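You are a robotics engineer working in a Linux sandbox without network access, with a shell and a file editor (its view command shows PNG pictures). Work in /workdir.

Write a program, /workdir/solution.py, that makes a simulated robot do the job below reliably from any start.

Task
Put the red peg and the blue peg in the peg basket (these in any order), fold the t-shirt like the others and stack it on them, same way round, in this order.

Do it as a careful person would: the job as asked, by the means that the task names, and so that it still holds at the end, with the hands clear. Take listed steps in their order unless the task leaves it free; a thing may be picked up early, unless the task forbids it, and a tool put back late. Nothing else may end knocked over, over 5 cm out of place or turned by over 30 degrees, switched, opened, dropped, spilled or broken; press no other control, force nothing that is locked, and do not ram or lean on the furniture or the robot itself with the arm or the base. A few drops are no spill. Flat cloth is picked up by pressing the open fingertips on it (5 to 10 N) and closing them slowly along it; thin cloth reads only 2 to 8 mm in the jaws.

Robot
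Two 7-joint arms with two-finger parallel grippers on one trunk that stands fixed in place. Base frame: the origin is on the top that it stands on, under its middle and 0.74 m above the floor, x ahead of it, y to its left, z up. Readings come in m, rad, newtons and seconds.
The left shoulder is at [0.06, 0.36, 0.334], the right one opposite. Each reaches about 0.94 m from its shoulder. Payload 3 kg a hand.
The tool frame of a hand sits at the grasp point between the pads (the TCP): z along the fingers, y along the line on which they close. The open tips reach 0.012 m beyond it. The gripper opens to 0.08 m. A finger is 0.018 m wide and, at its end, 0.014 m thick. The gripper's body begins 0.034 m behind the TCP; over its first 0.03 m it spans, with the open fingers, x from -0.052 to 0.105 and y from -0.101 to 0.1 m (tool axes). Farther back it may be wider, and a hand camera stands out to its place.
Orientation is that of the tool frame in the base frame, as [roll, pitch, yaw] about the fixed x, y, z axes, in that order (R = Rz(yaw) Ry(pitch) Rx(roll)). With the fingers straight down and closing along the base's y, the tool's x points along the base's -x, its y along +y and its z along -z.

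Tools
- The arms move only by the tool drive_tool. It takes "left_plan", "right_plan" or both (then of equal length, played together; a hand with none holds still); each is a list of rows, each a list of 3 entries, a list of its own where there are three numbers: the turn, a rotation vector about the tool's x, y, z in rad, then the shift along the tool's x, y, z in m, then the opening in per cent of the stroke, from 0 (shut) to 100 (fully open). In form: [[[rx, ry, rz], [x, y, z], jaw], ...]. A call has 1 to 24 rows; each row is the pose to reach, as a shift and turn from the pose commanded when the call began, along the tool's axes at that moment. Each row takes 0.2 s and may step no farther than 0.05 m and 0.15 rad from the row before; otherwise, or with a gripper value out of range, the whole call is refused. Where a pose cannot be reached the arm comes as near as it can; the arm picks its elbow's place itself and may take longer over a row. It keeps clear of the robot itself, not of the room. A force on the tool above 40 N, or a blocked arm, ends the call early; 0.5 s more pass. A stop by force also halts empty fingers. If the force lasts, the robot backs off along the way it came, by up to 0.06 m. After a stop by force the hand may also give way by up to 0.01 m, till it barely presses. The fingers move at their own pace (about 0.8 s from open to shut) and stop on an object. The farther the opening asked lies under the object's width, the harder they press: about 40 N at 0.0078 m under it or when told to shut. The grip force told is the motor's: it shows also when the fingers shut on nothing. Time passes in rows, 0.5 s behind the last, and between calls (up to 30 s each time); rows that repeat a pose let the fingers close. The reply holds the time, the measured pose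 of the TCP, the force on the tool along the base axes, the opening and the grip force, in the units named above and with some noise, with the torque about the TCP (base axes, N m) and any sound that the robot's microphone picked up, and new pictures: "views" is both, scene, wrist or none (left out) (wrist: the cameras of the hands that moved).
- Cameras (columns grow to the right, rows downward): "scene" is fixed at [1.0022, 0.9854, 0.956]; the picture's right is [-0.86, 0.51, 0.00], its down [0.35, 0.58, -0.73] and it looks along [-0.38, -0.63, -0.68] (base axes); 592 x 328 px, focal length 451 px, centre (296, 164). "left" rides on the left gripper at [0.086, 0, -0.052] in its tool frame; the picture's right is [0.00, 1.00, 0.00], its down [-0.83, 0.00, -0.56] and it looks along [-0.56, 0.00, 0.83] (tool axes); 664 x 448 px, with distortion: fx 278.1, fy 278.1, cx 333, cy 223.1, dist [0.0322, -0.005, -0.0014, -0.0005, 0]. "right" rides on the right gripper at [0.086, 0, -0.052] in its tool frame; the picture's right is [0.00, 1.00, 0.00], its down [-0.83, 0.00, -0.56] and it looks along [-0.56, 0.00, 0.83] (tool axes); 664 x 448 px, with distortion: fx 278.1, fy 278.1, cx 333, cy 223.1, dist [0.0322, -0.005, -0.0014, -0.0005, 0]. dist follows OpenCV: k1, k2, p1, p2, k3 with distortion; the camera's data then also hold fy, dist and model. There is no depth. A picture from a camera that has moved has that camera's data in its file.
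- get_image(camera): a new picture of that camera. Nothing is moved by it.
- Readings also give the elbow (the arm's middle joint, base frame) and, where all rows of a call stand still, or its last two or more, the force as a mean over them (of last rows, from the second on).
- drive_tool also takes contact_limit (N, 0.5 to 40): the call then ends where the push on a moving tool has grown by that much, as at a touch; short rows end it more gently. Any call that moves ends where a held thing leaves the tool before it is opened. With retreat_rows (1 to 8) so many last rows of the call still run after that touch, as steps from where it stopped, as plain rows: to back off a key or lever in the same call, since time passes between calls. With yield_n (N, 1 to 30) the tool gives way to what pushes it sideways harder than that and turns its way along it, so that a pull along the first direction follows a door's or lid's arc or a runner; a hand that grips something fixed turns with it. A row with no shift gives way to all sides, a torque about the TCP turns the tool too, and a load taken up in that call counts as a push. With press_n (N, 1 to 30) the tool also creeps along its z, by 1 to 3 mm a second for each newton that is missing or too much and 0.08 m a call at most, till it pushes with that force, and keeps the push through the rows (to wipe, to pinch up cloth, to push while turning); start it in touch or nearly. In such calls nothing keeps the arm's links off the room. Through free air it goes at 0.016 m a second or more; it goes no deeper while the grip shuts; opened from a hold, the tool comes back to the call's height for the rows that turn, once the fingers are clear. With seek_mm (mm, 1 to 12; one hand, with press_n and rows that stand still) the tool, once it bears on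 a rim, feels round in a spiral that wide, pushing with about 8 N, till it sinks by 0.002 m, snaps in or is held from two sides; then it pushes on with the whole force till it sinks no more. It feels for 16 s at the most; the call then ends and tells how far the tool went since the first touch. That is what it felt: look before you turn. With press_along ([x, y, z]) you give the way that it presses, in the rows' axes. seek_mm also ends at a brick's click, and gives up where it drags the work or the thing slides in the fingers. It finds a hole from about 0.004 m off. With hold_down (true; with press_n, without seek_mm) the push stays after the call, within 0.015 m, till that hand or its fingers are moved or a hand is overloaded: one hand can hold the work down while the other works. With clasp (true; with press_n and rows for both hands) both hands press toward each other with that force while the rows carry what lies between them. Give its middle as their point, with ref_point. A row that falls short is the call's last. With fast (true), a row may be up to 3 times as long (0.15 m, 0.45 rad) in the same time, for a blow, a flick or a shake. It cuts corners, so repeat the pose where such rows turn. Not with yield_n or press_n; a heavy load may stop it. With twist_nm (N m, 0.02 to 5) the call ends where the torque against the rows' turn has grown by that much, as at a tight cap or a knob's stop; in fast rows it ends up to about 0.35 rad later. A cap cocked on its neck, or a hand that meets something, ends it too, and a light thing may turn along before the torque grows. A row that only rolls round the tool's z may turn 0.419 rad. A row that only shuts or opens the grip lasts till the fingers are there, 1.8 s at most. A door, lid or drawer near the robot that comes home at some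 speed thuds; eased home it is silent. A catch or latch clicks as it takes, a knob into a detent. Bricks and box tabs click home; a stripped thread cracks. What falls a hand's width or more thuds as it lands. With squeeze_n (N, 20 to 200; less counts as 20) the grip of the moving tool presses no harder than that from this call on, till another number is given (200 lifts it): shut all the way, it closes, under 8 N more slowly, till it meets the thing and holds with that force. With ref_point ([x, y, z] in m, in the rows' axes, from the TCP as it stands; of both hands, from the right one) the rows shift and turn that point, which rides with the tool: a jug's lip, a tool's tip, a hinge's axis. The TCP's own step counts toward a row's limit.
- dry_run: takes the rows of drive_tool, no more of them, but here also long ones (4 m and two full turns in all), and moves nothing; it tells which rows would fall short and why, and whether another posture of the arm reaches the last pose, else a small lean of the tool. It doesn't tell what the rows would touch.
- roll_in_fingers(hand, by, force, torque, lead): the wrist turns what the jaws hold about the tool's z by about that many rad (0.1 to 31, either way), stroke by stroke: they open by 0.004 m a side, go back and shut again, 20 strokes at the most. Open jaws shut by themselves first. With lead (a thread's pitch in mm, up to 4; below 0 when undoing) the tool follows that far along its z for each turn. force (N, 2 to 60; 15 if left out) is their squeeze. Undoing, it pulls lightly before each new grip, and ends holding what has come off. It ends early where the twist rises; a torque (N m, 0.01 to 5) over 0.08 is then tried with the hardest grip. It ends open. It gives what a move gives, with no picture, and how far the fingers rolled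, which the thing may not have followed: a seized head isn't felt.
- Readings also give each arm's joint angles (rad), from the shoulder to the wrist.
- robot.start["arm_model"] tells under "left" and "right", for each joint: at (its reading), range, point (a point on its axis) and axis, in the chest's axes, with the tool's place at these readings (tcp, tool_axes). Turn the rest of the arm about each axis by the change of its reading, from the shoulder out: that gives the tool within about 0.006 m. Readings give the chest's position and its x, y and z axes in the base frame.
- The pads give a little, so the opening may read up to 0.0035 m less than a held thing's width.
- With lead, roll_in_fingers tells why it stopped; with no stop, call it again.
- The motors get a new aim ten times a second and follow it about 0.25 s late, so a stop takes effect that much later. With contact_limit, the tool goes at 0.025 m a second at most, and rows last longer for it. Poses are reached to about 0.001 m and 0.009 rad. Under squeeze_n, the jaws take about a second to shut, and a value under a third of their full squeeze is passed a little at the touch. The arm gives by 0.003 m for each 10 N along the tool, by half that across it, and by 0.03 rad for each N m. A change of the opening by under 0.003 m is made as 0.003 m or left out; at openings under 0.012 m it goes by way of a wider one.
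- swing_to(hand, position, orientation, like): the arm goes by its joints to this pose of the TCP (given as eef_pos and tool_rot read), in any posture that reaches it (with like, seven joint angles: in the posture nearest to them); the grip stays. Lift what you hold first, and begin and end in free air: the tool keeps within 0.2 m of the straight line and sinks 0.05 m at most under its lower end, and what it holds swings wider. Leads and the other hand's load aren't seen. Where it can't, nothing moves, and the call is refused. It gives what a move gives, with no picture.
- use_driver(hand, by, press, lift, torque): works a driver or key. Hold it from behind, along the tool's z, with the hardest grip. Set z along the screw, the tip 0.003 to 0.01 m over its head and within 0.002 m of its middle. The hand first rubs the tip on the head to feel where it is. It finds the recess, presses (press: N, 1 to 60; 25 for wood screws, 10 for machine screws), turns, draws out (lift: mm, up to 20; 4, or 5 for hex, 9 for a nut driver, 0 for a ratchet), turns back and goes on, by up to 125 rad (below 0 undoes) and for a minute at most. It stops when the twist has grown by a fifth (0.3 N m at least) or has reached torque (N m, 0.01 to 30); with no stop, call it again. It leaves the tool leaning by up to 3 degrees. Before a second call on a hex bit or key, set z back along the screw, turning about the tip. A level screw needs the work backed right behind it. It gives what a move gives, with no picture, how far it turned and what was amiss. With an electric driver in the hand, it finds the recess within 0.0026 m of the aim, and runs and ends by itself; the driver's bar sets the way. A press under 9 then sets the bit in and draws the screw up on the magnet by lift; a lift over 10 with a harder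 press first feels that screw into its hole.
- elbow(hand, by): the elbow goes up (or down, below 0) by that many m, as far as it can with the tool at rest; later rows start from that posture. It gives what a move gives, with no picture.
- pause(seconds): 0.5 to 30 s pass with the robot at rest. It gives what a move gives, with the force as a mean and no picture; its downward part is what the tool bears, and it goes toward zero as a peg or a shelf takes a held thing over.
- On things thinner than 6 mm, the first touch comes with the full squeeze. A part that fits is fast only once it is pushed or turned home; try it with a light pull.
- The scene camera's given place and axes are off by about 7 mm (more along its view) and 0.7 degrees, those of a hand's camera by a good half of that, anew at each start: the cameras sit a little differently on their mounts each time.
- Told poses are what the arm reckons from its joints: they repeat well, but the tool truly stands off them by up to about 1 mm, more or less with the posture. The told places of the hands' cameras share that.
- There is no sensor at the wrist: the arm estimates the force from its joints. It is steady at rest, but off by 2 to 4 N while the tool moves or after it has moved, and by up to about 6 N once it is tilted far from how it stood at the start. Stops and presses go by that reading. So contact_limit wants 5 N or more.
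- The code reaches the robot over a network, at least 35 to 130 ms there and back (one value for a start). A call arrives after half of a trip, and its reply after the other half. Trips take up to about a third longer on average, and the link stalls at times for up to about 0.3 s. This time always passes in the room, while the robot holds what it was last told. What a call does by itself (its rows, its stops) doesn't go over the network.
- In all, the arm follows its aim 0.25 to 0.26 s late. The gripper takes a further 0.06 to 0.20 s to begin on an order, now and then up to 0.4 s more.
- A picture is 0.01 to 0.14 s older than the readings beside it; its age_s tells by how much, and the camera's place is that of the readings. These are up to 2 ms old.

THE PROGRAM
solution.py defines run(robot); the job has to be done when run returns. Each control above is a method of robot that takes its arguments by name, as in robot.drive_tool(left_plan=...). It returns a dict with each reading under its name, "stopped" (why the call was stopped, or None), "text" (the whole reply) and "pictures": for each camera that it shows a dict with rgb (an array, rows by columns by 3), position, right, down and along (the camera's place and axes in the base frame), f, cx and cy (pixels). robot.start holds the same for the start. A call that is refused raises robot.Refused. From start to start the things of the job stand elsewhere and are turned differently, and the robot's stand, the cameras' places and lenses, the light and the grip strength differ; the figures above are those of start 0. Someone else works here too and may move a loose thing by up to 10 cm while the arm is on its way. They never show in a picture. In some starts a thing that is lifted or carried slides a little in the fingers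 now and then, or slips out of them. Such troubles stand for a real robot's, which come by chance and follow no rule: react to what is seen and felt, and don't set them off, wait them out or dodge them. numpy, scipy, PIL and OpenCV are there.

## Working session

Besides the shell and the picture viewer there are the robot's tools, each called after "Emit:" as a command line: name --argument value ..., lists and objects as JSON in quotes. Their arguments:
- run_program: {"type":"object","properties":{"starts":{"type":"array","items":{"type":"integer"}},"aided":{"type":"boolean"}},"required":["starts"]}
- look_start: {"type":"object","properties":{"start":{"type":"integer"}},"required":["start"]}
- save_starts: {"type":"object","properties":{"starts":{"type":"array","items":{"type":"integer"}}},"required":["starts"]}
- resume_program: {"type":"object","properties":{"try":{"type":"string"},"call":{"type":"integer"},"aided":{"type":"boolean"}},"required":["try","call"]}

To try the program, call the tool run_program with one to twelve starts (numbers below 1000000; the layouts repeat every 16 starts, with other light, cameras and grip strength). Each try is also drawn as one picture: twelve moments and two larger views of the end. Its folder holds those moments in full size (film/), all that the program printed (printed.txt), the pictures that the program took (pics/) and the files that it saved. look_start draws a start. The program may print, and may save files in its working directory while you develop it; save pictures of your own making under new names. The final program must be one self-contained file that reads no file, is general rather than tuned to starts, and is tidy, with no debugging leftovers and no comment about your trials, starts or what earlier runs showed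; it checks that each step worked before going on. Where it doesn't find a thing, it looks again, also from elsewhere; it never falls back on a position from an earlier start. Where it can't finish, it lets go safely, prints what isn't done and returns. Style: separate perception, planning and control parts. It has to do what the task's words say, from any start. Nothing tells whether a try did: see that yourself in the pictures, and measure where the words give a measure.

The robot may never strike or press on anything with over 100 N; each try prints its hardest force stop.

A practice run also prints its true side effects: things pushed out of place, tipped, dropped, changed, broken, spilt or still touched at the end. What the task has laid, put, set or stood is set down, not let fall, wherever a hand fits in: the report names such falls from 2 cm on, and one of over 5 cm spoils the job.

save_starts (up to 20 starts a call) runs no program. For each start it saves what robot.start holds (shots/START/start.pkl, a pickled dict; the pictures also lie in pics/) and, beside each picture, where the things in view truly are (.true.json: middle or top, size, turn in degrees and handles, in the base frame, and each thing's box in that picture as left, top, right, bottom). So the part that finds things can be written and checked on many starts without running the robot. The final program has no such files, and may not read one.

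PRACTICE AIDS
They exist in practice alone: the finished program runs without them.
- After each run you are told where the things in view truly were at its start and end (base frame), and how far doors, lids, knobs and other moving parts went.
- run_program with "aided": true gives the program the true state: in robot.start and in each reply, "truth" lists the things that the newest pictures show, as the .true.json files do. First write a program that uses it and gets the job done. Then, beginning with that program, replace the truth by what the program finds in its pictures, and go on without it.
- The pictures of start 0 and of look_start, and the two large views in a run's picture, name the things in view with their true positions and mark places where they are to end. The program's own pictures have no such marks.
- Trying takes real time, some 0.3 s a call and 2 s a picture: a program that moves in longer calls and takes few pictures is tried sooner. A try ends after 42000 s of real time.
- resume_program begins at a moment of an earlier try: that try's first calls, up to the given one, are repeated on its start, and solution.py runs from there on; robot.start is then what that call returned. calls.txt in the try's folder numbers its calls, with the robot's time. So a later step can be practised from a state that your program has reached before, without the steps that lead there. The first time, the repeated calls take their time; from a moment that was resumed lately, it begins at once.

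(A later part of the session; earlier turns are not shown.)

```bash
cd /workdir; cat src/e_job.py; cat dev/log.py dev/var.py dev/mk.sh
```

```text
# ======================================================================================
# The job
# ======================================================================================

PEG_COLOURS = ("red", "blue")


def survey_room(arms):
    """Find the pile and the basket, and learn from them how the camera sits on its mount."""
    arms.go_home()
    pictures = [arms.picture()]
    for view in PILE_VIEWS:
        pile_picture = arms.look_from(view)
        if find_pile(pile_picture) is not None:
            break
    else:
        raise Setback("the folded shirts are nowhere to be seen")
    pictures += [arms.look_from(view) for view in TURNED_VIEWS + TRAY_VIEWS[:1]]
    baskets = [(picture, find_basket(picture)) for picture in pictures]
    sightings = [[(picture, at(place, BASKET_RIM)) for picture, place in baskets if place is not None]]
    for colour in PEG_COLOURS:
        pegs = [(picture, find_peg(picture, colour)) for picture in pictures]
        sightings.append([(picture, at(peg.place, PEG_MIDDLE)) for picture, peg in pegs if peg])
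    arms.mount = fit_mount(sightings)
    log('mount', arms.mount.round(4), [len(s) for s in sightings])
    return Room(find_pile(remounted(pile_picture, arms.mount)), look_for_basket(arms)[1])


def look_for_basket(arms):
    for view in TRAY_VIEWS:
        picture = arms.look_from(view.but(jaw=arms.jaw["left"]))
        basket = find_basket(picture)
        if basket is not None:
            return picture, basket
    raise Setback("the basket is nowhere to be seen")


def let_go(arms, room):
    """Lower whatever the hands hold onto the free part of the table, and open them."""
    holding = [hand for hand in HANDS if arms.holds(hand)]
    for hand in reversed(HANDS):
        try:
            if holding[:1] == [hand] and arms.pose(hand).point[2] > 0.06:
                pose = arms.pose(hand)
                place = np.clip(pose.place, vec(room.middle - 0.06, -0.33), vec(room.middle + 0.08, -0.2))
                yaw = easy_yaw(hand, place)
                arms.move({hand: [reaching(hand, at(place, max(pose.point[2], 0.12)), yaw),
                                  reaching(hand, at(place, 0.09), yaw)]})
                arms.touch_down(hand, reaching(hand, at(place, 0.025), yaw))
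        except Setback:
            pass
        try:
            if arms.jaw[hand] < 0.03:
                arms.grip([hand], 0.04)
            if hand == "right" and "left" in holding:
                arms.move({hand: [arms.pose(hand).above(0.2), RIGHT_REST]})
        except Setback:
            pass


class PegWork:
    """Puts the pegs in the basket with the left hand."""

    GRIP_HEIGHT, CARRY_HEIGHT, TILT = 0.027, 0.083, 0.1

    def __init__(self, arms, room):
        self.arms, self.room = arms, room

    def do(self):
        """Returns the colours of the pegs that are not in the basket in the end."""
        missing = list(PEG_COLOURS)
        for _ in range(9):
            try:
                picture, self.room.basket = look_for_basket(self.arms)
                missing = [colour for colour in PEG_COLOURS if not peg_lies_in(picture, colour, self.room.basket)]
                if not missing:
                    break
                others = [find_peg(picture, colour) for colour in PEG_COLOURS if colour not in missing]
                self.pick(missing[0], picture)
                self.set_in_basket([peg for peg in others if peg])
            except Setback as setback:
                print("pegs:", setback)
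                let_go(self.arms, self.room)
        return missing

    def pose_at(self, peg, z, jaw):
        yaw = min((unwrapped("left", peg.place, peg.axis + turn) for turn in (0, np.pi)),
                  key=lambda y: abs(y - easy_yaw("left", peg.place)))
        return Pose(at(peg.place, z), yaw, -self.TILT * direction(yaw), jaw)

    def pick(self, colour, picture):
        arms = self.arms
        peg = find_peg(picture, colour)
        for view in TRAY_VIEWS[1:]:
            peg = peg or find_peg(arms.look_from(view), colour)
        for _ in range(3):
            if peg is None:
                raise Setback(f"the {colour} peg is not where it can be seen")
            hover = self.pose_at(peg, 0.1, 0.045)
            arms.move({"left": [hover]})
            peg = find_peg(arms.picture(), colour)
            if peg and norm(peg.place - hover.place) < 0.012:
                break
        else:
            raise Setback(f"the {colour} peg does not lie still")
        arms.move({"left": [self.pose_at(peg, 0.045, 0.04)]}, step=0.025)
        arms.touch_down("left", self.pose_at(peg, 0.016, 0.04))
        floor = arms.pose("left").point[2]
        grip = self.pose_at(peg, min(floor + 0.005, self.GRIP_HEIGHT), 0.04)
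        arms.play({"left": [grip, grip, grip.but(jaw=0.0)]})
        log('peg', colour, peg, 'floor', floor)
        if not 0.006 < arms.opening("left") < 0.028:
            raise Setback(f"the {colour} peg is not in the jaws")
        arms.carry({"left": [arms.pose("left").at_height(self.CARRY_HEIGHT)]}, step=0.025)

    def set_in_basket(self, others):
        arms, room = self.arms, self.room
        axis = others[0].axis if others else arms.pose("left").yaw
        side = perp(direction(axis))
        if others and (others[0].place - room.basket) @ side > 0:
            side = -side
        for _ in range(3):
            aim = room.basket
            above = self.pose_at(Peg(aim + 0.013 * side, axis), self.CARRY_HEIGHT, 0.0)
            arms.carry({"left": [above]}, step=0.035)
            seen = find_basket(arms.picture())
            log('basket', aim, seen)
            room.basket = look_for_basket(arms)[1] if seen is None else seen
            if seen is None:
                arms.carry({"left": [above]})
            if norm(room.basket - aim) < 0.006:
                break
        else:
            raise Setback("the basket does not stand still")
        low = above.at_height(0.044 if others else 0.037)
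        if not arms.touch_down("left", low) and arms.pose("left").point[2] > 0.056:
            arms.move({"left": [above]})
            raise Setback("the peg met something on its way into the basket")
        arms.grip(["left"], arms.opening("left") + 0.01)
        arms.move({"left": [arms.pose("left").at_height(0.12)]}, step=0.025)


class ShirtWork:
    """Spreads the shirt face down, folds it and lays it on the pile."""

    def __init__(self, arms, room):
        self.arms, self.room = arms, room

    def look(self):
        self.arms.go_home()
        for view in (SURVEY, viewpoint(vec(0.5, -0.12), 0.6)):
            picture = self.arms.picture() if view is SURVEY else self.arms.look_from(view)
            basket = find_basket(picture)
            if basket is not None:
                self.room.basket = basket
            shirt = find_shirt(picture, self.room.pile, self.room.basket)
            if shirt is not None:
                return shirt
        raise Setback("the shirt is nowhere to be seen")

    def release(self, hands, jaw=0.04):
        self.arms.grip(hands, jaw)

    # ---- spreading

    def spread(self):
        """Returns the shirt's outline and the frame of its hem once it lies flat on its face."""
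        stage, hem_lays, held = 0, 0, None
        for _ in range(16):
            try:
                shirt = self.look()
                hem, misfit = find_hem(shirt)
                first, second = shirt.ends()
                log('look', _count[0], 'stage', stage, 'misfit', round(misfit, 3), 'length', round(norm(first - second), 3), 'area', round(shirt.area, 3), shirt.print_place)
                if misfit < 0.16 and hem_lays < 5:
                    if faces_up(shirt, hem):
                        self.turn_over(shirt, hem)
                    elif self.lies_ready(shirt, hem, 0.012 + 0.005 * hem_lays):
                        return shirt, hem
                    else:
                        self.lay_by_hem(self.pinch_hem(shirt, hem))
                    hem_lays += 1
                    held = None
                elif held is not None and stage < 5:
                    held = self.lay_by_tips(shirt, *flap_corners(shirt, held))
                    stage += 1
                elif stage in (2, 3) and norm(first - second) > 0.47:
                    held = self.lay_by_tips(shirt, first, second)
                    stage = 3
                else:
                    compact = norm(first - second) < 0.32
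                    self.lay_in_line(shirt, None if compact else min(first, second, key=lambda p: p @ vec(1, 1)))
                    stage, hem_lays, held = (1 if compact else 2), 0, None
            except Setback as setback:
                print("spreading:", setback)
                log('setback', setback)
                let_go(self.arms, self.room)
        raise Setback("the shirt could not be spread out")

    def lies_ready(self, shirt, hem, tolerance):
        placed = (norm(hem.origin - vec(self.room.middle, HEM_LINE)) < 0.04 and abs(hem.angle - np.pi / 2) < 0.15)
        log('placed', placed, hem, 'uneven', unevenness(shirt, hem))
        return placed and unevenness(shirt, hem) < tolerance

    def tip_grip(self, hand, shirt, tip, turn=0.0):
        inward = shirt.inward(tip)
        place = np.maximum(tip + 0.018 * inward, vec(-1, FRONT_EDGE + 0.012))
        return self.room.pinch_pose(hand, place, perp(inward), 0.055, easy_yaw(hand, place) - turn / 2)

    def lay_in_line(self, shirt, tip):
        """Let the shirt hang from one hand and draw it out, so that its lowest corner comes to lie at the end."""
        arms = self.arms
        if tip is None:
            self.grab_heap(shirt.thickest_place())
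        else:
            arms.pinch({"left": self.tip_grip("left", shirt, tip)})
        pose = arms.pose("left")
        arms.carry({"left": [pose.at_height(0.25)] + [reaching("left", point, -1.2) for point in LINE_LAY]})
        self.release(["left"], 0.06)

    def grab_heap(self, place):
        arms = self.arms
        grip = self.room.pinch_pose("left", place, vec(1, 0), 0.06)
        if grip is None:
            raise Setback("the shirt is out of reach")
        arms.move({"left": [grip.at_height(0.2), grip.at_height(0.075)]})
        arms.grip(["left"], 0.0)
        if arms.opening("left") < 0.002:
            arms.grip(["left"], grip.jaw)
            arms.touch_down("left", grip)
            arms.grip(["left"], 0.0)
        arms.check_hold(["left"])

    def lay_by_tips(self, shirt, first, second):
        """Hang the shirt between both hands and lay it down toward the robot; returns where they let go."""
        tips = share_out(first, second)
        turn = -heading(tips["left"] - tips["right"])
        grips = {hand: self.tip_grip(hand, shirt, tip, turn) for hand, tip in tips.items()}
        self.arms.pinch(grips)
        u = max(self.room.middle, 0.22 + line_of(grips)[2] / 2)
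        (u0, v0), angle, _ = line_of(grips)
        paths = carry_line(grips, [(u0, v0, 0.25, angle), (u, -0.3, 0.44, 0), (u, -0.37, 0.42, 0), (u, -0.37, 0.35, 0),
                                   (u, -0.06, 0.07, 0), (u, -0.03, 0.03, 0)])
        self.arms.carry(paths)
        self.release(HANDS, 0.05)
        return [path[-1].place for path in paths.values()]

    def pinch_hem(self, shirt, hem):
        sides = shirt.sides(hem, 0.015, 0.04)
        corners = [hem.place(shirt.extent(hem, b - 0.008, b + 0.008)[0] + 0.008, b) for b in sides + vec(0.014, -0.014)]
        return self.pinch_corners(share_out(*corners), hem.along)

    def pinch_corners(self, corners, closing):
        turn = -heading(corners["left"] - corners["right"])
        grips = {hand: self.room.pinch_pose(hand, place, closing, 0.045, azimuth(hand, place) + 0.3 - turn / 2, 0.8)
                 for hand, place in corners.items()}
        self.arms.pinch(grips)
        return grips

    def lay_by_hem(self, grips):
        """Hang the shirt by its hem and lay it down toward the front edge."""
        u = self.room.middle
        (u0, v0), angle, _ = line_of(grips)
        self.arms.carry(carry_line(grips, [((u + u0) / 2, (v0 - 0.1) / 2, 0.3, angle), (u, -0.12, 0.49, angle * 0.75),
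                                           (u, -0.02, 0.5, 0), (u, 0.0, 0.46, 0), (u, -0.36, 0.09, 0),
                                           (u, HEM_LINE + 0.012, 0.025, 0)]))
        self.release(HANDS, 0.03)

    def turn_over(self, shirt, hem):
        """Set the hem down crosswise, take it with the hands changed over, and lay the shirt anew."""
        arms = self.arms
        grips = self.pinch_hem(shirt, hem)
        (u0, v0), angle, _ = line_of(grips)
        cross = -np.pi / 4
        paths = carry_line(grips, [((u0 + 0.46) / 2, (v0 - 0.1) / 2, 0.3, angle), (0.47, -0.18, 0.48, (angle + cross) / 2),
                                   (0.5, -0.2, 0.44, cross), (0.5, -0.2, 0.12, cross), (0.45, -0.27, 0.022, cross)])
        arms.carry(paths)
        self.release(HANDS, 0.04)
        arms.move({hand: [arms.pose(hand).above(0.15), Pose(point, easy_yaw(hand, point))]
                   for hand, point in (("left", vec(0.52, -0.14, 0.2)), ("right", vec(0.32, -0.4, 0.2)))})
        self.lay_by_hem(self.pinch_corners({"left": paths["right"][-1].place, "right": paths["left"][-1].place}, vec(1, 1)))

    # ---- folding

    def lay_over(self, grips, travels, rise, height, sweep):
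        """Lay the pinched edge over, let go of it and brush it flat."""
        arms = self.arms
        count = int(max(map(norm, travels.values())) / 0.035) + 3
        paths = {hand: fold_arc(grip, travels[hand], rise, height, count) for hand, grip in grips.items()}
        arms.carry(paths)
        self.release(grips, 0.014)
        if sweep:
            arms.move({hand: [arms.pose(hand).shifted(sweep * unit(travels[hand]))] for hand in grips}, step=0.015)

    def fold_side(self, shirt, hem, side, line, height):
        """Fold the sleeve and the side (+1 far, -1 near) in over the line at b = side * line."""
        out = side * hem.across
        a, b = hem.local(shirt.border)
        cuff = shirt.border[np.argmax(np.where((a > 0.26) & (a < 0.4), side * b - 0.4 * np.abs(a - 0.325), -1))]
        corner = hem.place(0.02, shirt.sides(hem, 0.012, 0.035)[(side + 1) // 2])
        jaw = V['jaw']
        grips, travels = {}, {}
        for hand, edge in (("left", cuff), ("right", corner)):
            grip = self.room.pinch_pose(hand, edge - 0.004 * out, out, jaw, freedom=0.5)
            crosswise = grip is not None and norm(grip.lean) < 0.3
            if not crosswise:
                grip = self.room.pinch_pose(hand, edge - 0.01 * out, hem.along, 0.034, freedom=0.3)
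            if grip is None:
                raise Setback("the shirt's side is out of reach")
            taken = (grip.place - hem.origin) @ out
            slack = jaw / 2 + 0.015 if crosswise else V['slack']
            grips[hand], travels[hand] = grip, -out * (2 * (taken - line) - slack)
            log('side', side, hand, np.round(hem.local(edge), 3), crosswise, round(grip.yaw, 2), grip.lean.round(2), travels[hand].round(3))
        self.arms.pinch(grips)
        self.lay_over(grips, travels, V['rise'], height, V['sweep'])

    def fold_in_half(self, strip, frame):
        """Draw the strip a little toward the front edge and lay its hem over onto the collar."""
        arms = self.arms
        sides = strip.sides(frame, 0.015, 0.05) + vec(0.022, -0.022)
        collar = strip.extent(frame, -0.07, 0.07)[1]
        grips = {}
        for hand, b, yaw in (("right", sides[0], 0.0), ("left", sides[1], -np.pi)):
            place = frame.place(strip.extent(frame, b - 0.008, b + 0.008)[0] + 0.005, b)
            grips[hand] = self.room.pinch_pose(hand, place, frame.along, 0.04, yaw, 0.2)
        arms.pinch(grips)
        drawn = {hand: reaching(hand, at(grip.place - 0.07 * frame.along, 0.02), grip.yaw) for hand, grip in grips.items()}
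        arms.carry({hand: [pose] for hand, pose in drawn.items()}, step=0.025)
        travels = {hand: (collar - frame.local(grip.place)[0] - 0.04) * frame.along for hand, grip in grips.items()}
        self.lay_over({hand: pose.but(lean=np.zeros(2)) for hand, pose in drawn.items()}, travels, 0.72, 0.034, V['sweep'])

    def lay_on_pile(self, bundle):
        """Take the bundle by its fold, turn it round and draw it onto the pile from the collar end."""
        arms, pile = self.arms, self.room.pile
        frame = bundle.box(vec(0, 1))[0]
        fold = bundle.extent(frame, -0.03, 0.03)[0]
        middle = bundle.sides(frame, fold + 0.02, fold + 0.08).mean()
        grip = self.room.pinch_pose("left", frame.place(fold + 0.01, middle), frame.along, 0.055, 0.0, 0.2)
        arms.move({"right": [RIGHT_AWAY]})
        arms.pinch({"left": grip})
        grip = grip.but(jaw=0.0)
        over = Pose(at(pile.place(0.135, 0), 0.34), grip.yaw + pile.angle - frame.angle - np.pi, 0.45 * pile.along, 0.0)
        arms.carry({"left": [grip.shifted(0.07 * frame.along, 0.16), grip.shifted(0.16 * frame.along, 0.32), over]})
        arms.robot.get_image(camera='scene')
        arms.carry({"left": [over.at_height(0.29), over.but(point=at(pile.place(-0.07, 0), 0.11)),
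                             over.but(point=at(pile.place(-0.118, 0), 0.075))]}, step=0.03)
        self.release(["left"], 0.03)
        arms.move({"left": [arms.pose("left").shifted(-0.03 * pile.along, 0.01)]})

    def do(self):
        shirt, hem = self.spread()
        log('flat at', _count[0])
        self.fold_side(shirt, hem, 1, 0.107, 0.022)
        shirt = self.look()
        log('after far', shirt.sides(hem, 0.02, 0.08), shirt.sides(hem, 0.18, 0.24), shirt.sides(hem, 0.34, 0.4))
        self.fold_side(shirt, hem, -1, 0.107, 0.025)
        strip = self.look()
        log('after near', strip.sides(hem, 0.02, 0.08), strip.sides(hem, 0.18, 0.24), strip.sides(hem, 0.34, 0.4))
        self.fold_in_half(strip, hem)
        bundle = self.look()
        log('bundle', bundle.box(vec(0, 1)))
        self.lay_on_pile(bundle)
        self.arms.look_from(viewpoint(self.room.pile.origin + vec(0.03, 0), 0.42))


def run(robot):
    arms = Arms(robot)
    room = survey_room(arms)
    log(room)
    V.update(VARIANTS[int(abs(robot.start['right_eef_pos'][0]) * 1e4) % 4] if VAR is None else VAR(room))
    print(V)
    print(PegWork(arms, room).do())
    ShirtWork(arms, room).do()


# ---- dev logging
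_call = Arms.call
_count = [0]
def _logged(self, control, **arguments):
    reply = _call(self, control, **arguments); _count[0] += 1
    with open('log.txt', 'a') as f:
        f.write(f"{_count[0]} {control} t={self.readings['time_s']:.1f} " + ' '.join(
            f"{h[0]}:{np.round(self.pose(h).point, 3).tolist()} y{self.pose(h).yaw:.2f} o{self.opening(h) * 1e3:.1f} F{np.round(self.readings[h + '_ft_force']).astype(int).tolist()} q{np.round(self.readings[h + '_joint angles'], 1).tolist()}" for h in HANDS).replace(', ', ',')
            + (f" STOP {reply['stopped']}" if reply.get('stopped') else '')
            + ''.join(' | ' + l[:200] for l in reply['text'].split('\n') if 'short' in l or 'sound' in l.lower() or 'heard' in l) + '\n')
    return reply
Arms.call = _logged
def log(*a):
    with open('log.txt', 'a') as f: f.write('# ' + ' '.join(str(x) for x in a) + '\n')
V = {}
VARIANTS = [dict(jaw=0.028, slack=0.01, rise=0.6, sweep=0.03), dict(jaw=0.028, slack=0.0, rise=0.6, sweep=0.0),
            dict(jaw=0.022, slack=0.01, rise=0.8, sweep=0.045), dict(jaw=0.036, slack=0.0, rise=0.45, sweep=0.045)]
def VAR(room):
    known = [vec(0.812, -0.189), vec(0.766, -0.181), vec(0.798, -0.186), vec(0.753, -0.207)]
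    piles = [36, 58, 53, 41]
    return VARIANTS[int(np.argmin([norm(room.basket - k) / 0.005 + abs(np.degrees(room.pile.angle) - 45 - p) / 2 for k, p in zip(known, piles)]))]
#!/bin/sh
cd /workdir && cat src/*.py dev/log.py "$@" > solution.py
```

```bash
cd /workdir; ls runs runs/012_start41; grep -v '^#' runs/012_start41/log.txt | tail -42 | cut -c1-330
```

```text
runs:
002_start6
003_start6
004_start6
005_start6
006_start10
006_start3
006_start6
006_start9
007_start10
008_start16
008_start17
008_start18
008_start19
008_start20
008_start21
008_start23
008_start24
008_start25
008_start27
008_start28
008_start29
009_start1
009_start2
009_start5
009_start8
010_start10
011_start10
012_start32
012_start33
012_start37
012_start41

runs/012_start41:
calls.txt
film
film.png
log.txt
pics
printed.txt
solution.py
114 drive_tool t=254.1 l:[0.462,-0.196,0.038] y-2.31 o55.0 F[0,-1,-1] q[0.2,0.4,0.2,2.6,-0.3,0.2,-0.9] r:[0.1,-0.6,0.3] y-0.79 o80.0 F[-5,-2,1] q[0.2,-0.3,-0.2,2.5,-0.1,1.0,0.1]
115 drive_tool t=255.1 l:[0.463,-0.194,0.02] y-2.32 o55.0 F[-1,0,3] q[0.2,0.4,0.1,2.5,-0.3,0.2,-0.9] r:[0.1,-0.6,0.3] y-0.79 o80.0 F[-5,-2,1] q[0.2,-0.3,-0.2,2.5,-0.1,1.0,0.1]
116 drive_tool t=257.7 l:[0.464,-0.196,0.018] y-2.31 o6.2 F[0,1,13] q[0.2,0.4,0.1,2.5,-0.3,0.2,-0.9] r:[0.1,-0.6,0.3] y-0.79 o80.0 F[-5,-2,1] q[0.2,-0.3,-0.2,2.5,-0.1,1.0,0.1]
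117 drive_tool t=261.7 l:[0.423,-0.291,0.513] y-1.20 o5.1 F[0,-1,0] q[0.0,-0.1,0.5,1.7,0.1,1.5,0.1] r:[0.1,-0.6,0.3] y-0.79 o80.0 F[-3,-2,0] q[0.2,-0.3,-0.2,2.5,-0.1,1.0,0.1]
118 drive_tool t=265.7 l:[0.76,0.111,0.03] y-1.20 o5.1 F[0,-3,1] q[-0.6,0.4,0.0,2.4,-0.0,0.3,-1.0] r:[0.1,-0.6,0.3] y-0.79 o80.0 F[-3,-2,0] q[0.2,-0.3,-0.2,2.5,-0.1,1.0,0.1]
119 drive_tool t=267.1 l:[0.76,0.111,0.03] y-1.20 o60.5 F[0,-1,0] q[-0.6,0.4,0.0,2.4,-0.0,0.3,-1.0] r:[0.1,-0.6,0.3] y-0.79 o80.0 F[-3,-2,0] q[0.2,-0.3,-0.2,2.5,-0.1,1.0,0.1]
120 drive_tool t=271.1 l:[0.459,-0.314,0.456] y-1.57 o80.0 F[2,0,0] q[0.2,0.5,0.5,1.1,-0.3,2.2,-0.2] r:[0.1,-0.6,0.3] y-0.79 o80.0 F[-2,0,1] q[0.2,-0.3,-0.2,2.5,-0.1,1.0,0.1]
121 get_image t=271.1 l:[0.459,-0.314,0.456] y-1.57 o80.0 F[2,0,0] q[0.2,0.5,0.5,1.1,-0.3,2.2,-0.2] r:[0.1,-0.6,0.3] y-0.79 o80.0 F[-2,0,1] q[0.2,-0.3,-0.2,2.5,-0.1,1.0,0.1]
122 drive_tool t=276.1 l:[0.771,0.132,0.039] y0.53 o55.0 F[0,-1,0] q[-0.6,0.4,-0.0,2.4,0.0,0.3,0.7] r:[0.461,-0.187,0.037] y0.99 o55.0 F[-2,-2,1] q[0.8,0.8,0.2,1.6,-0.2,0.7,-0.7]
123 drive_tool t=277.3 l:[0.769,0.13,0.02] y0.53 o55.0 F[0,0,0] q[-0.6,0.5,-0.0,2.4,0.0,0.3,0.7] r:[0.462,-0.186,0.02] y0.99 o55.0 F[-2,0,-1] q[0.8,0.9,0.2,1.6,-0.2,0.7,-0.7]
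124 drive_tool t=283.6 l:[0.769,0.13,0.012] y0.53 o5.1 F[-1,-1,0] q[-0.6,0.5,-0.0,2.4,0.0,0.2,0.7] r:[0.463,-0.186,0.014] y0.99 o3.9 F[-2,-2,5] q[0.8,0.9,0.2,1.6,-0.2,0.7,-0.7]
125 drive_tool t=288.5 l:[0.677,-0.262,0.424] y-0.20 o5.1 F[0,-1,-2] q[-0.2,0.1,0.3,1.7,-0.0,1.3,0.7] r:[0.243,-0.293,0.423] y0.26 o3.9 F[-1,0,-2] q[0.6,-0.3,0.2,2.2,0.1,1.3,-0.3]
126 drive_tool t=293.3 l:[0.667,-0.03,0.029] y-0.27 o5.1 F[0,-2,0] q[-0.4,0.4,0.2,2.5,-0.3,0.2,0.5] r:[0.224,-0.031,0.029] y0.20 o3.9 F[-2,-1,0] q[1.0,0.5,0.3,2.3,-0.4,0.4,0.6]
127 drive_tool t=294.7 l:[0.667,-0.03,0.029] y-0.27 o50.3 F[0,-1,0] q[-0.4,0.4,0.2,2.5,-0.3,0.2,0.5] r:[0.224,-0.031,0.029] y0.19 o50.3 F[-2,-1,1] q[1.0,0.5,0.3,2.3,-0.4,0.4,0.6]
128 drive_tool t=299.4 l:[0.46,-0.313,0.459] y-1.57 o80.0 F[2,0,0] q[0.1,0.5,0.7,1.1,-0.4,2.2,-0.1] r:[0.101,-0.599,0.3] y-0.79 o80.0 F[-2,-1,0] q[0.2,-0.3,-0.2,2.5,-0.1,1.0,0.1]
129 swing_to t=301.1 l:[0.46,-0.312,0.459] y-1.57 o80.0 F[1,0,-2] q[0.4,0.4,0.2,1.1,-0.2,2.2,-0.2] r:[0.101,-0.599,0.3] y-0.79 o80.0 F[-2,0,0] q[0.2,-0.3,-0.2,2.5,-0.1,1.0,0.1]
130 get_image t=301.1 l:[0.46,-0.312,0.459] y-1.57 o80.0 F[1,0,-2] q[0.4,0.4,0.2,1.1,-0.2,2.2,-0.2] r:[0.101,-0.599,0.3] y-0.79 o80.0 F[-2,0,0] q[0.2,-0.3,-0.2,2.5,-0.1,1.0,0.1]
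131 drive_tool t=306.9 l:[0.228,-0.058,0.158] y-0.33 o55.0 F[-1,0,0] q[0.1,-1.1,1.3,3.0,1.2,1.1,0.7] r:[0.412,-0.335,0.149] y1.27 o55.0 F[-3,0,1] q[0.6,0.5,0.1,1.9,-0.1,0.8,-1.3] STOP stopped in row 18 (left hand): the arm was blocked; the commanded pose is now the measured one | left hand out of reach, approached as far as the 
132 drive_tool t=311.6 l:[0.46,-0.312,0.459] y-1.57 o80.0 F[-1,-1,0] q[-1.9,-0.6,2.0,1.1,0.2,2.2,-0.6] r:[0.098,-0.6,0.299] y-0.79 o80.0 F[0,0,0] q[0.2,-0.3,-0.2,2.5,-0.1,1.0,0.1]
133 swing_to t=316.2 l:[0.46,-0.312,0.458] y-1.57 o80.0 F[1,0,0] q[0.4,0.4,0.2,1.1,-0.2,2.2,-0.2] r:[0.098,-0.6,0.299] y-0.79 o80.0 F[0,0,0] q[0.2,-0.3,-0.2,2.5,-0.1,1.0,0.1]
134 get_image t=316.2 l:[0.46,-0.312,0.458] y-1.57 o80.0 F[1,0,0] q[0.4,0.4,0.2,1.1,-0.2,2.2,-0.2] r:[0.098,-0.6,0.299] y-0.79 o80.0 F[0,0,0] q[0.2,-0.3,-0.2,2.5,-0.1,1.0,0.1]
135 drive_tool t=322.0 l:[0.232,-0.056,0.162] y-0.31 o55.0 F[-1,0,0] q[0.1,-1.1,1.3,3.0,1.2,1.2,0.7] r:[0.41,-0.337,0.15] y1.24 o55.0 F[-3,-2,-1] q[0.6,0.5,0.1,1.9,-0.1,0.8,-1.2] STOP stopped in row 18 (left hand): the arm was blocked; the commanded pose is now the measured one | left hand out of reach, approached as far as the 
136 drive_tool t=326.2 l:[0.461,-0.312,0.459] y-1.57 o80.0 F[1,0,0] q[-1.9,-0.6,2.0,1.1,0.2,2.2,-0.6] r:[0.1,-0.601,0.3] y-0.79 o80.0 F[-1,0,0] q[0.2,-0.3,-0.2,2.5,-0.1,1.0,0.1]
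137 swing_to t=330.7 l:[0.46,-0.312,0.459] y-1.57 o80.0 F[1,0,0] q[0.4,0.4,0.2,1.1,-0.2,2.2,-0.2] r:[0.1,-0.6,0.301] y-0.78 o80.0 F[-2,-1,1] q[0.2,-0.3,-0.2,2.5,-0.1,1.0,0.1]
138 get_image t=330.7 l:[0.46,-0.312,0.459] y-1.57 o80.0 F[1,0,0] q[0.4,0.4,0.2,1.1,-0.2,2.2,-0.2] r:[0.1,-0.6,0.301] y-0.78 o80.0 F[-2,-1,1] q[0.2,-0.3,-0.2,2.5,-0.1,1.0,0.1]
139 drive_tool t=336.7 l:[0.234,-0.056,0.159] y-0.31 o55.0 F[-2,0,0] q[0.1,-1.2,1.3,3.0,1.3,1.2,0.7] r:[0.411,-0.335,0.151] y1.21 o55.0 F[-2,-2,1] q[0.6,0.5,0.1,1.9,-0.1,0.8,-1.2] STOP stopped in row 18 (left hand): the arm was blocked; the commanded pose is now the measured one | left hand out of reach, approached as far as the
140 drive_tool t=341.4 l:[0.459,-0.312,0.459] y-1.57 o80.0 F[0,0,0] q[-1.9,-0.7,2.0,1.1,0.3,2.2,-0.6] r:[0.101,-0.601,0.298] y-0.78 o80.0 F[-2,-2,-1] q[0.2,-0.3,-0.2,2.5,-0.1,1.0,0.1]
141 swing_to t=345.9 l:[0.46,-0.312,0.459] y-1.57 o80.0 F[1,0,0] q[0.4,0.4,0.2,1.1,-0.2,2.2,-0.2] r:[0.101,-0.601,0.298] y-0.78 o80.0 F[-1,-2,0] q[0.2,-0.3,-0.2,2.5,-0.1,1.0,0.1]
142 get_image t=345.9 l:[0.46,-0.312,0.459] y-1.57 o80.0 F[1,0,0] q[0.4,0.4,0.2,1.1,-0.2,2.2,-0.2] r:[0.101,-0.601,0.298] y-0.78 o80.0 F[-1,-2,0] q[0.2,-0.3,-0.2,2.5,-0.1,1.0,0.1]
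143 drive_tool t=351.7 l:[0.232,-0.041,0.157] y-0.25 o55.0 F[0,-1,-1] q[0.1,-1.3,1.4,3.0,1.3,1.4,0.7] r:[0.414,-0.334,0.149] y1.23 o55.0 F[-3,-2,0] q[0.6,0.5,0.1,1.9,-0.1,0.8,-1.2] STOP stopped in row 18 (left hand): the arm was blocked; the commanded pose is now the measured one | left hand out of reach, approached as far as th
144 drive_tool t=355.7 l:[0.46,-0.312,0.459] y-1.57 o80.0 F[0,0,0] q[-1.9,-0.7,1.9,1.1,0.3,2.2,-0.7] r:[0.099,-0.6,0.301] y-0.78 o80.0 F[-2,-1,0] q[0.2,-0.3,-0.2,2.5,-0.1,1.0,0.1]
145 swing_to t=360.2 l:[0.459,-0.312,0.459] y-1.57 o80.0 F[0,-1,1] q[0.4,0.4,0.2,1.1,-0.2,2.2,-0.2] r:[0.099,-0.6,0.301] y-0.78 o80.0 F[-1,0,-2] q[0.2,-0.3,-0.2,2.5,-0.1,1.0,0.1]
146 get_image t=360.2 l:[0.459,-0.312,0.459] y-1.57 o80.0 F[0,-1,1] q[0.4,0.4,0.2,1.1,-0.2,2.2,-0.2] r:[0.099,-0.6,0.301] y-0.78 o80.0 F[-1,0,-2] q[0.2,-0.3,-0.2,2.5,-0.1,1.0,0.1]
147 drive_tool t=365.6 l:[0.234,-0.043,0.157] y-0.31 o55.0 F[0,-1,-1] q[0.1,-1.3,1.3,3.0,1.3,1.3,0.7] r:[0.414,-0.335,0.147] y1.21 o55.0 F[-2,0,1] q[0.6,0.5,0.1,1.9,-0.1,0.8,-1.2] STOP stopped in row 18 (left hand): the arm was blocked; the commanded pose is now the measured one | left hand out of reach, approached as far as the
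148 drive_tool t=369.7 l:[0.46,-0.312,0.459] y-1.57 o80.0 F[1,0,0] q[-1.9,-0.7,1.9,1.1,0.3,2.2,-0.7] r:[0.099,-0.6,0.3] y-0.79 o80.0 F[-2,-2,0] q[0.2,-0.3,-0.2,2.5,-0.1,1.0,0.1]
149 swing_to t=374.2 l:[0.46,-0.312,0.459] y-1.57 o80.0 F[1,0,0] q[0.4,0.4,0.2,1.1,-0.2,2.2,-0.2] r:[0.099,-0.599,0.3] y-0.79 o80.0 F[-2,-2,0] q[0.2,-0.3,-0.2,2.5,-0.1,1.0,0.1]
150 get_image t=374.2 l:[0.46,-0.312,0.459] y-1.57 o80.0 F[1,0,0] q[0.4,0.4,0.2,1.1,-0.2,2.2,-0.2] r:[0.099,-0.599,0.3] y-0.79 o80.0 F[-2,-2,0] q[0.2,-0.3,-0.2,2.5,-0.1,1.0,0.1]
151 drive_tool t=380.0 l:[0.232,-0.055,0.157] y-0.30 o55.0 F[-1,0,-1] q[0.1,-1.2,1.3,3.0,1.3,1.2,0.7] r:[0.412,-0.335,0.147] y1.21 o55.0 F[-2,-1,0] q[0.6,0.5,0.1,1.9,-0.1,0.8,-1.2] STOP stopped in row 18 (left hand): the arm was blocked; the commanded pose is now the measured one | left hand out of reach, approached as far as th
152 drive_tool t=384.0 l:[0.461,-0.312,0.459] y-1.57 o80.0 F[1,0,0] q[-1.9,-0.7,2.0,1.1,0.3,2.2,-0.6] r:[0.099,-0.6,0.301] y-0.79 o80.0 F[-2,-2,-1] q[0.2,-0.3,-0.2,2.5,-0.1,1.0,0.1]
153 swing_to t=388.6 l:[0.46,-0.312,0.459] y-1.57 o80.0 F[2,0,1] q[0.4,0.4,0.2,1.1,-0.2,2.2,-0.2] r:[0.1,-0.6,0.301] y-0.79 o80.0 F[-2,-1,-2] q[0.2,-0.3,-0.2,2.5,-0.1,1.0,0.1]
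154 get_image t=388.6 l:[0.46,-0.312,0.459] y-1.57 o80.0 F[2,0,1] q[0.4,0.4,0.2,1.1,-0.2,2.2,-0.2] r:[0.1,-0.6,0.301] y-0.79 o80.0 F[-2,-1,-2] q[0.2,-0.3,-0.2,2.5,-0.1,1.0,0.1]
155 drive_tool t=394.4 l:[0.23,-0.058,0.156] y-0.32 o55.0 F[0,1,0] q[0.1,-1.1,1.3,3.0,1.3,1.2,0.7] r:[0.413,-0.335,0.15] y1.27 o55.0 F[0,-1,0] q[0.6,0.5,0.1,1.9,-0.1,0.8,-1.3] STOP stopped in row 18 (left hand): the arm was blocked; the commanded pose is now the measured one | left hand out of reach, approached as far as the arm
```

```bash
cd /workdir; for s in 32 33 37 41; do echo == $s; grep '^#' runs/012_start$s/log.txt | cut -c1-200 | tail -24; done; tail -8 runs/012_start33/log.txt | cut -c1-330;  tail -5 runs/012_start37/log.txt | cut -c1-430
```

```text
== 32
# peg blue Peg(place=array([ 0.79856678, -0.33416514]), axis=1.3594813074193537) floor 0.0232
# basket [ 0.81249443 -0.18633071] None
# look 48 stage 0 misfit 1.0 length 0.236 area 0.026 None
# look 55 stage 1 misfit 0.195 length 0.358 area 0.046 None
# look 63 stage 2 misfit 0.22 length 0.45 area 0.049 None
# look 72 stage 2 misfit 0.386 length 0.492 area 0.043 None
# look 80 stage 3 misfit 0.248 length 0.511 area 0.061 None
# look 88 stage 4 misfit 0.115 length 0.527 area 0.144 None
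# placed False Frame(origin=array([ 0.25037011, -0.14860377]), angle=np.float64(-0.12028602414077749)) uneven 0.028072889115444255
# setback stopped in row 19 (right hand): the force on the tool passed its limit at 58 N (the readings are from after the stop); the commanded pose is now the measured one
# look 92 stage 4 misfit 0.112 length 0.526 area 0.144 None
# placed False Frame(origin=array([ 0.25014108, -0.14911012]), angle=np.float64(-0.11659430089208911)) uneven 0.02541132397305479
# setback stopped in row 23 (right hand): the force on the tool passed its limit at 54 N (the readings are from after the stop); the commanded pose is now the measured one
# look 96 stage 4 misfit 0.114 length 0.526 area 0.144 None
# placed False Frame(origin=array([ 0.25045698, -0.14836812]), angle=np.float64(-0.12082429134505768)) uneven 0.027467261714860025
# setback the left hand fell short of its goal
# setback the left hand fell short of its goal
# setback the left hand fell short of its goal
# setback the left hand fell short of its goal
# setback the left hand fell short of its goal
# setback the left hand fell short of its goal
# setback the left hand fell short of its goal
# setback the left hand fell short of its goal
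# setback the left hand fell short of its goal
== 33
# mount [-0.0039 -0.0005 -0.0007 -0.0075  0.0088 -0.006 ] [4, 4, 4]
# Room(pile=Frame(origin=array([ 0.10495189, -0.27374679]), angle=np.float64(1.815775422175701)), basket=array([ 0.76627712, -0.18185766]))
# peg red Peg(place=array([ 0.76290063, -0.33062686]), axis=1.678441779429071) floor 0.0241
# basket [ 0.76601775 -0.18169255] None
# peg blue Peg(place=array([ 0.82326739, -0.32133049]), axis=1.8357616987781977) floor 0.0238
# basket [ 0.76830357 -0.18003583] None
# look 48 stage 0 misfit 1.0 length 0.231 area 0.025 None
# look 55 stage 1 misfit 0.33 length 0.337 area 0.047 None
# look 64 stage 2 misfit 0.194 length 0.473 area 0.063 None
# look 72 stage 3 misfit 0.188 length 0.481 area 0.115 [ 0.49354142 -0.13686915]
# look 80 stage 4 misfit 0.05 length 0.551 area 0.125 None
# placed False Frame(origin=array([ 0.50559584, -0.35366225]), angle=np.float64(1.6072835776258962)) uneven 0.1134627765533977
# look 88 stage 4 misfit 0.043 length 0.539 area 0.162 None
# placed True Frame(origin=array([ 0.4592216, -0.4496108]), angle=np.float64(1.5958062868878304)) uneven 0.004600205308051775
# flat at 88
# side 1 left [0.337 0.215] True -1.55 [ 0.05 -0.1 ] [-0.179 -0.004]
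# side 1 right [0.02  0.175] False 0.03 [0.4  0.01] [-0.117 -0.003]
# after far [-0.1716017   0.09501471] [-0.17574806  0.10201495] [-0.21475905  0.11403863]
# side -1 left [ 0.325 -0.212] True -1.55 [-0.05 -0.  ] [0.174 0.004]
# side -1 right [ 0.02 -0.17] True 1.6 [-0.  0.] [0.09  0.002]
== 37
# mount [ 0.0041 -0.0012  0.0046  0.0004  0.0073 -0.0051] [4, 4, 4]
# Room(pile=Frame(origin=array([ 0.08664766, -0.27887595]), angle=np.float64(1.48013673065031)), basket=array([ 0.75225033, -0.20828119]))
# peg red Peg(place=array([ 0.771748  , -0.35562912]), axis=1.8291071794229214) floor 0.0236
# basket [ 0.75229466 -0.20765762] None
# peg blue Peg(place=array([ 0.82958013, -0.33711563]), axis=1.9861292717504313) floor 0.0238
# basket [ 0.75360099 -0.20556372] None
# look 48 stage 0 misfit 1.0 length 0.234 area 0.027 None
# look 55 stage 1 misfit 0.342 length 0.287 area 0.045 None
# look 65 stage 1 misfit 0.138 length 0.442 area 0.066 None
# placed False Frame(origin=array([0.58274952, 0.09342974]), angle=np.float64(-1.0774502166231072)) uneven 0.26319409473444294
# look 73 stage 1 misfit 0.191 length 0.517 area 0.099 [ 0.48655314 -0.34472   ]
# look 82 stage 2 misfit 0.228 length 0.49 area 0.066 None
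# look 90 stage 3 misfit 0.171 length 0.515 area 0.11 [ 0.50194722 -0.14038889]
# look 98 stage 4 misfit 0.055 length 0.55 area 0.124 None
# placed False Frame(origin=array([ 0.49684102, -0.34574644]), angle=np.float64(1.6277379181846836)) uneven 0.11953196897656221
# look 106 stage 4 misfit 0.045 length 0.536 area 0.162 None
# placed True Frame(origin=array([ 0.44154748, -0.45653614]), angle=np.float64(1.6021584271952234)) uneven 0.0005055936142078776
# flat at 106
# side 1 left [0.348 0.211] True -1.54 [0. 0.] [-0.166 -0.005]
# side 1 right [0.02  0.175] False 0.03 [0.3  0.01] [-0.116 -0.004]
# after far [-0.1743155  0.0389874] [-0.17976382  0.06112158] [-0.21516212  0.07304118]
# side -1 left [ 0.326 -0.219] True -1.54 [ 0.  -0.1] [0.183 0.006]
# side -1 right [ 0.02  -0.171] True 1.6 [-0.   0.1] [0.087 0.003]
# after near [-0.06149649  0.07247289] [-0.09695751  0.07549098] [-0.12011476  0.08203676]
== 41
# basket [ 0.80135096 -0.18340355] None
# look 48 stage 0 misfit 1.0 length 0.22 area 0.026 None
# look 55 stage 1 misfit 0.27 length 0.309 area 0.045 None
# look 65 stage 1 misfit 1.0 length 0.249 area 0.031 None
# look 75 stage 1 misfit 1.0 length 0.249 area 0.028 None
# look 85 stage 1 misfit 1.0 length 0.207 area 0.024 None
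# look 96 stage 1 misfit 1.0 length 0.216 area 0.022 None
# look 106 stage 1 misfit 1.0 length 0.226 area 0.024 None
# look 113 stage 1 misfit 0.193 length 0.457 area 0.063 None
# look 121 stage 2 misfit 0.209 length 0.477 area 0.06 None
# look 130 stage 3 misfit 0.249 length 0.494 area 0.087 None
# setback stopped in row 18 (left hand): the arm was blocked; the commanded pose is now the measured one
# look 134 stage 3 misfit 0.18 length 0.493 area 0.088 None
# setback stopped in row 18 (left hand): the arm was blocked; the commanded pose is now the measured one
# look 138 stage 3 misfit 0.179 length 0.493 area 0.087 None
# setback stopped in row 18 (left hand): the arm was blocked; the commanded pose is now the measured one
# look 142 stage 3 misfit 0.18 length 0.493 area 0.087 None
# setback stopped in row 18 (left hand): the arm was blocked; the commanded pose is now the measured one
# look 146 stage 3 misfit 0.248 length 0.494 area 0.087 None
# setback stopped in row 18 (left hand): the arm was blocked; the commanded pose is now the measured one
# look 150 stage 3 misfit 0.248 length 0.494 area 0.087 None
# setback stopped in row 18 (left hand): the arm was blocked; the commanded pose is now the measured one
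# look 154 stage 3 misfit 0.18 length 0.494 area 0.087 None
# setback stopped in row 18 (left hand): the arm was blocked; the commanded pose is now the measured one
94 drive_tool t=195.1 l:[0.46,-0.311,0.459] y-1.57 o80.0 F[-1,0,-1] q[0.6,0.4,-0.1,1.1,-0.1,2.2,-0.3] r:[0.1,-0.601,0.296] y-0.79 o80.0 F[0,0,0] q[0.0,-0.3,-0.0,2.5,-0.0,0.9,0.0]
95 get_image t=195.1 l:[0.46,-0.311,0.459] y-1.57 o80.0 F[-1,0,-1] q[0.6,0.4,-0.1,1.1,-0.1,2.2,-0.3] r:[0.1,-0.601,0.296] y-0.79 o80.0 F[0,0,0] q[0.0,-0.3,-0.0,2.5,-0.0,0.9,0.0]
# after far [-0.1716017   0.09501471] [-0.17574806  0.10201495] [-0.21475905  0.11403863]
# side -1 left [ 0.325 -0.212] True -1.55 [-0.05 -0.  ] [0.174 0.004]
# side -1 right [ 0.02 -0.17] True 1.6 [-0.  0.] [0.09  0.002]
96 drive_tool t=200.5 l:[0.243,-0.13,0.038] y-1.55 o27.6 F[0,0,0] q[0.8,0.2,0.2,2.8,0.2,0.0,-0.0] r:[0.291,-0.433,0.037] y1.60 o27.6 F[0,-1,0] q[0.4,0.5,0.1,2.3,-0.1,0.4,-1.8]
97 drive_tool t=201.5 l:[0.243,-0.131,0.021] y-1.55 o27.6 F[0,0,2] q[0.8,0.3,0.2,2.8,0.2,-0.0,-0.0] r:[0.293,-0.434,0.02] y1.60 o27.6 F[0,0,1] q[0.4,0.5,0.1,2.3,-0.2,0.3,-1.8]
98 drive_tool t=202.7 l:[0.242,-0.132,0.019] y-1.54 o14.4 F[-1,-1,3] q[0.9,0.3,0.1,2.8,0.2,-0.0,-0.0] r:[0.294,-0.434,0.017] y1.60 o2.2 F[0,0,2] q[0.4,0.6,0.1,2.3,-0.2,0.3,-1.8] STOP stopped in row 3 (left hand): the force on the tool passed its limit at 50 N (the readings are from after the stop); the commanded pose is now the 
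121 drive_tool t=274.7 l:[0.46,-0.312,0.458] y-1.57 o79.9 F[-2,0,1] q[-0.0,0.6,0.9,1.1,-0.5,2.2,-0.0] r:[0.099,-0.599,0.3] y-0.79 o79.9 F[0,0,0] q[0.0,-0.3,0.0,2.5,0.0,1.0,0.0]
122 swing_to t=276.8 l:[0.46,-0.312,0.459] y-1.57 o79.9 F[-2,0,-2] q[0.4,0.4,0.2,1.1,-0.2,2.2,-0.2] r:[0.099,-0.599,0.3] y-0.78 o79.9 F[0,0,-1] q[0.0,-0.3,0.0,2.5,0.0,1.0,0.0]
123 get_image t=276.8 l:[0.46,-0.312,0.459] y-1.57 o79.9 F[-2,0,-2] q[0.4,0.4,0.2,1.1,-0.2,2.2,-0.2] r:[0.099,-0.599,0.3] y-0.78 o79.9 F[0,0,-1] q[0.0,-0.3,0.0,2.5,0.0,1.0,0.0]
# after near [-0.06149649  0.07247289] [-0.09695751  0.07549098] [-0.12011476  0.08203676]
124 drive_tool t=281.5 l:[0.499,-0.449,0.142] y-3.12 o39.8 F[5,13,8] q[-0.3,1.1,1.1,1.6,-1.0,1.2,-1.4] r:[0.395,-0.454,0.136] y0.01 o39.8 F[-6,-14,-5] q[0.3,0.5,0.2,1.9,-0.2,0.7,-0.2] | right hand out of reach, approached as far as the arm can: row 14 (row 14: the arm would meet the other arm; short by 0.007 m and 0.017 rad)
```

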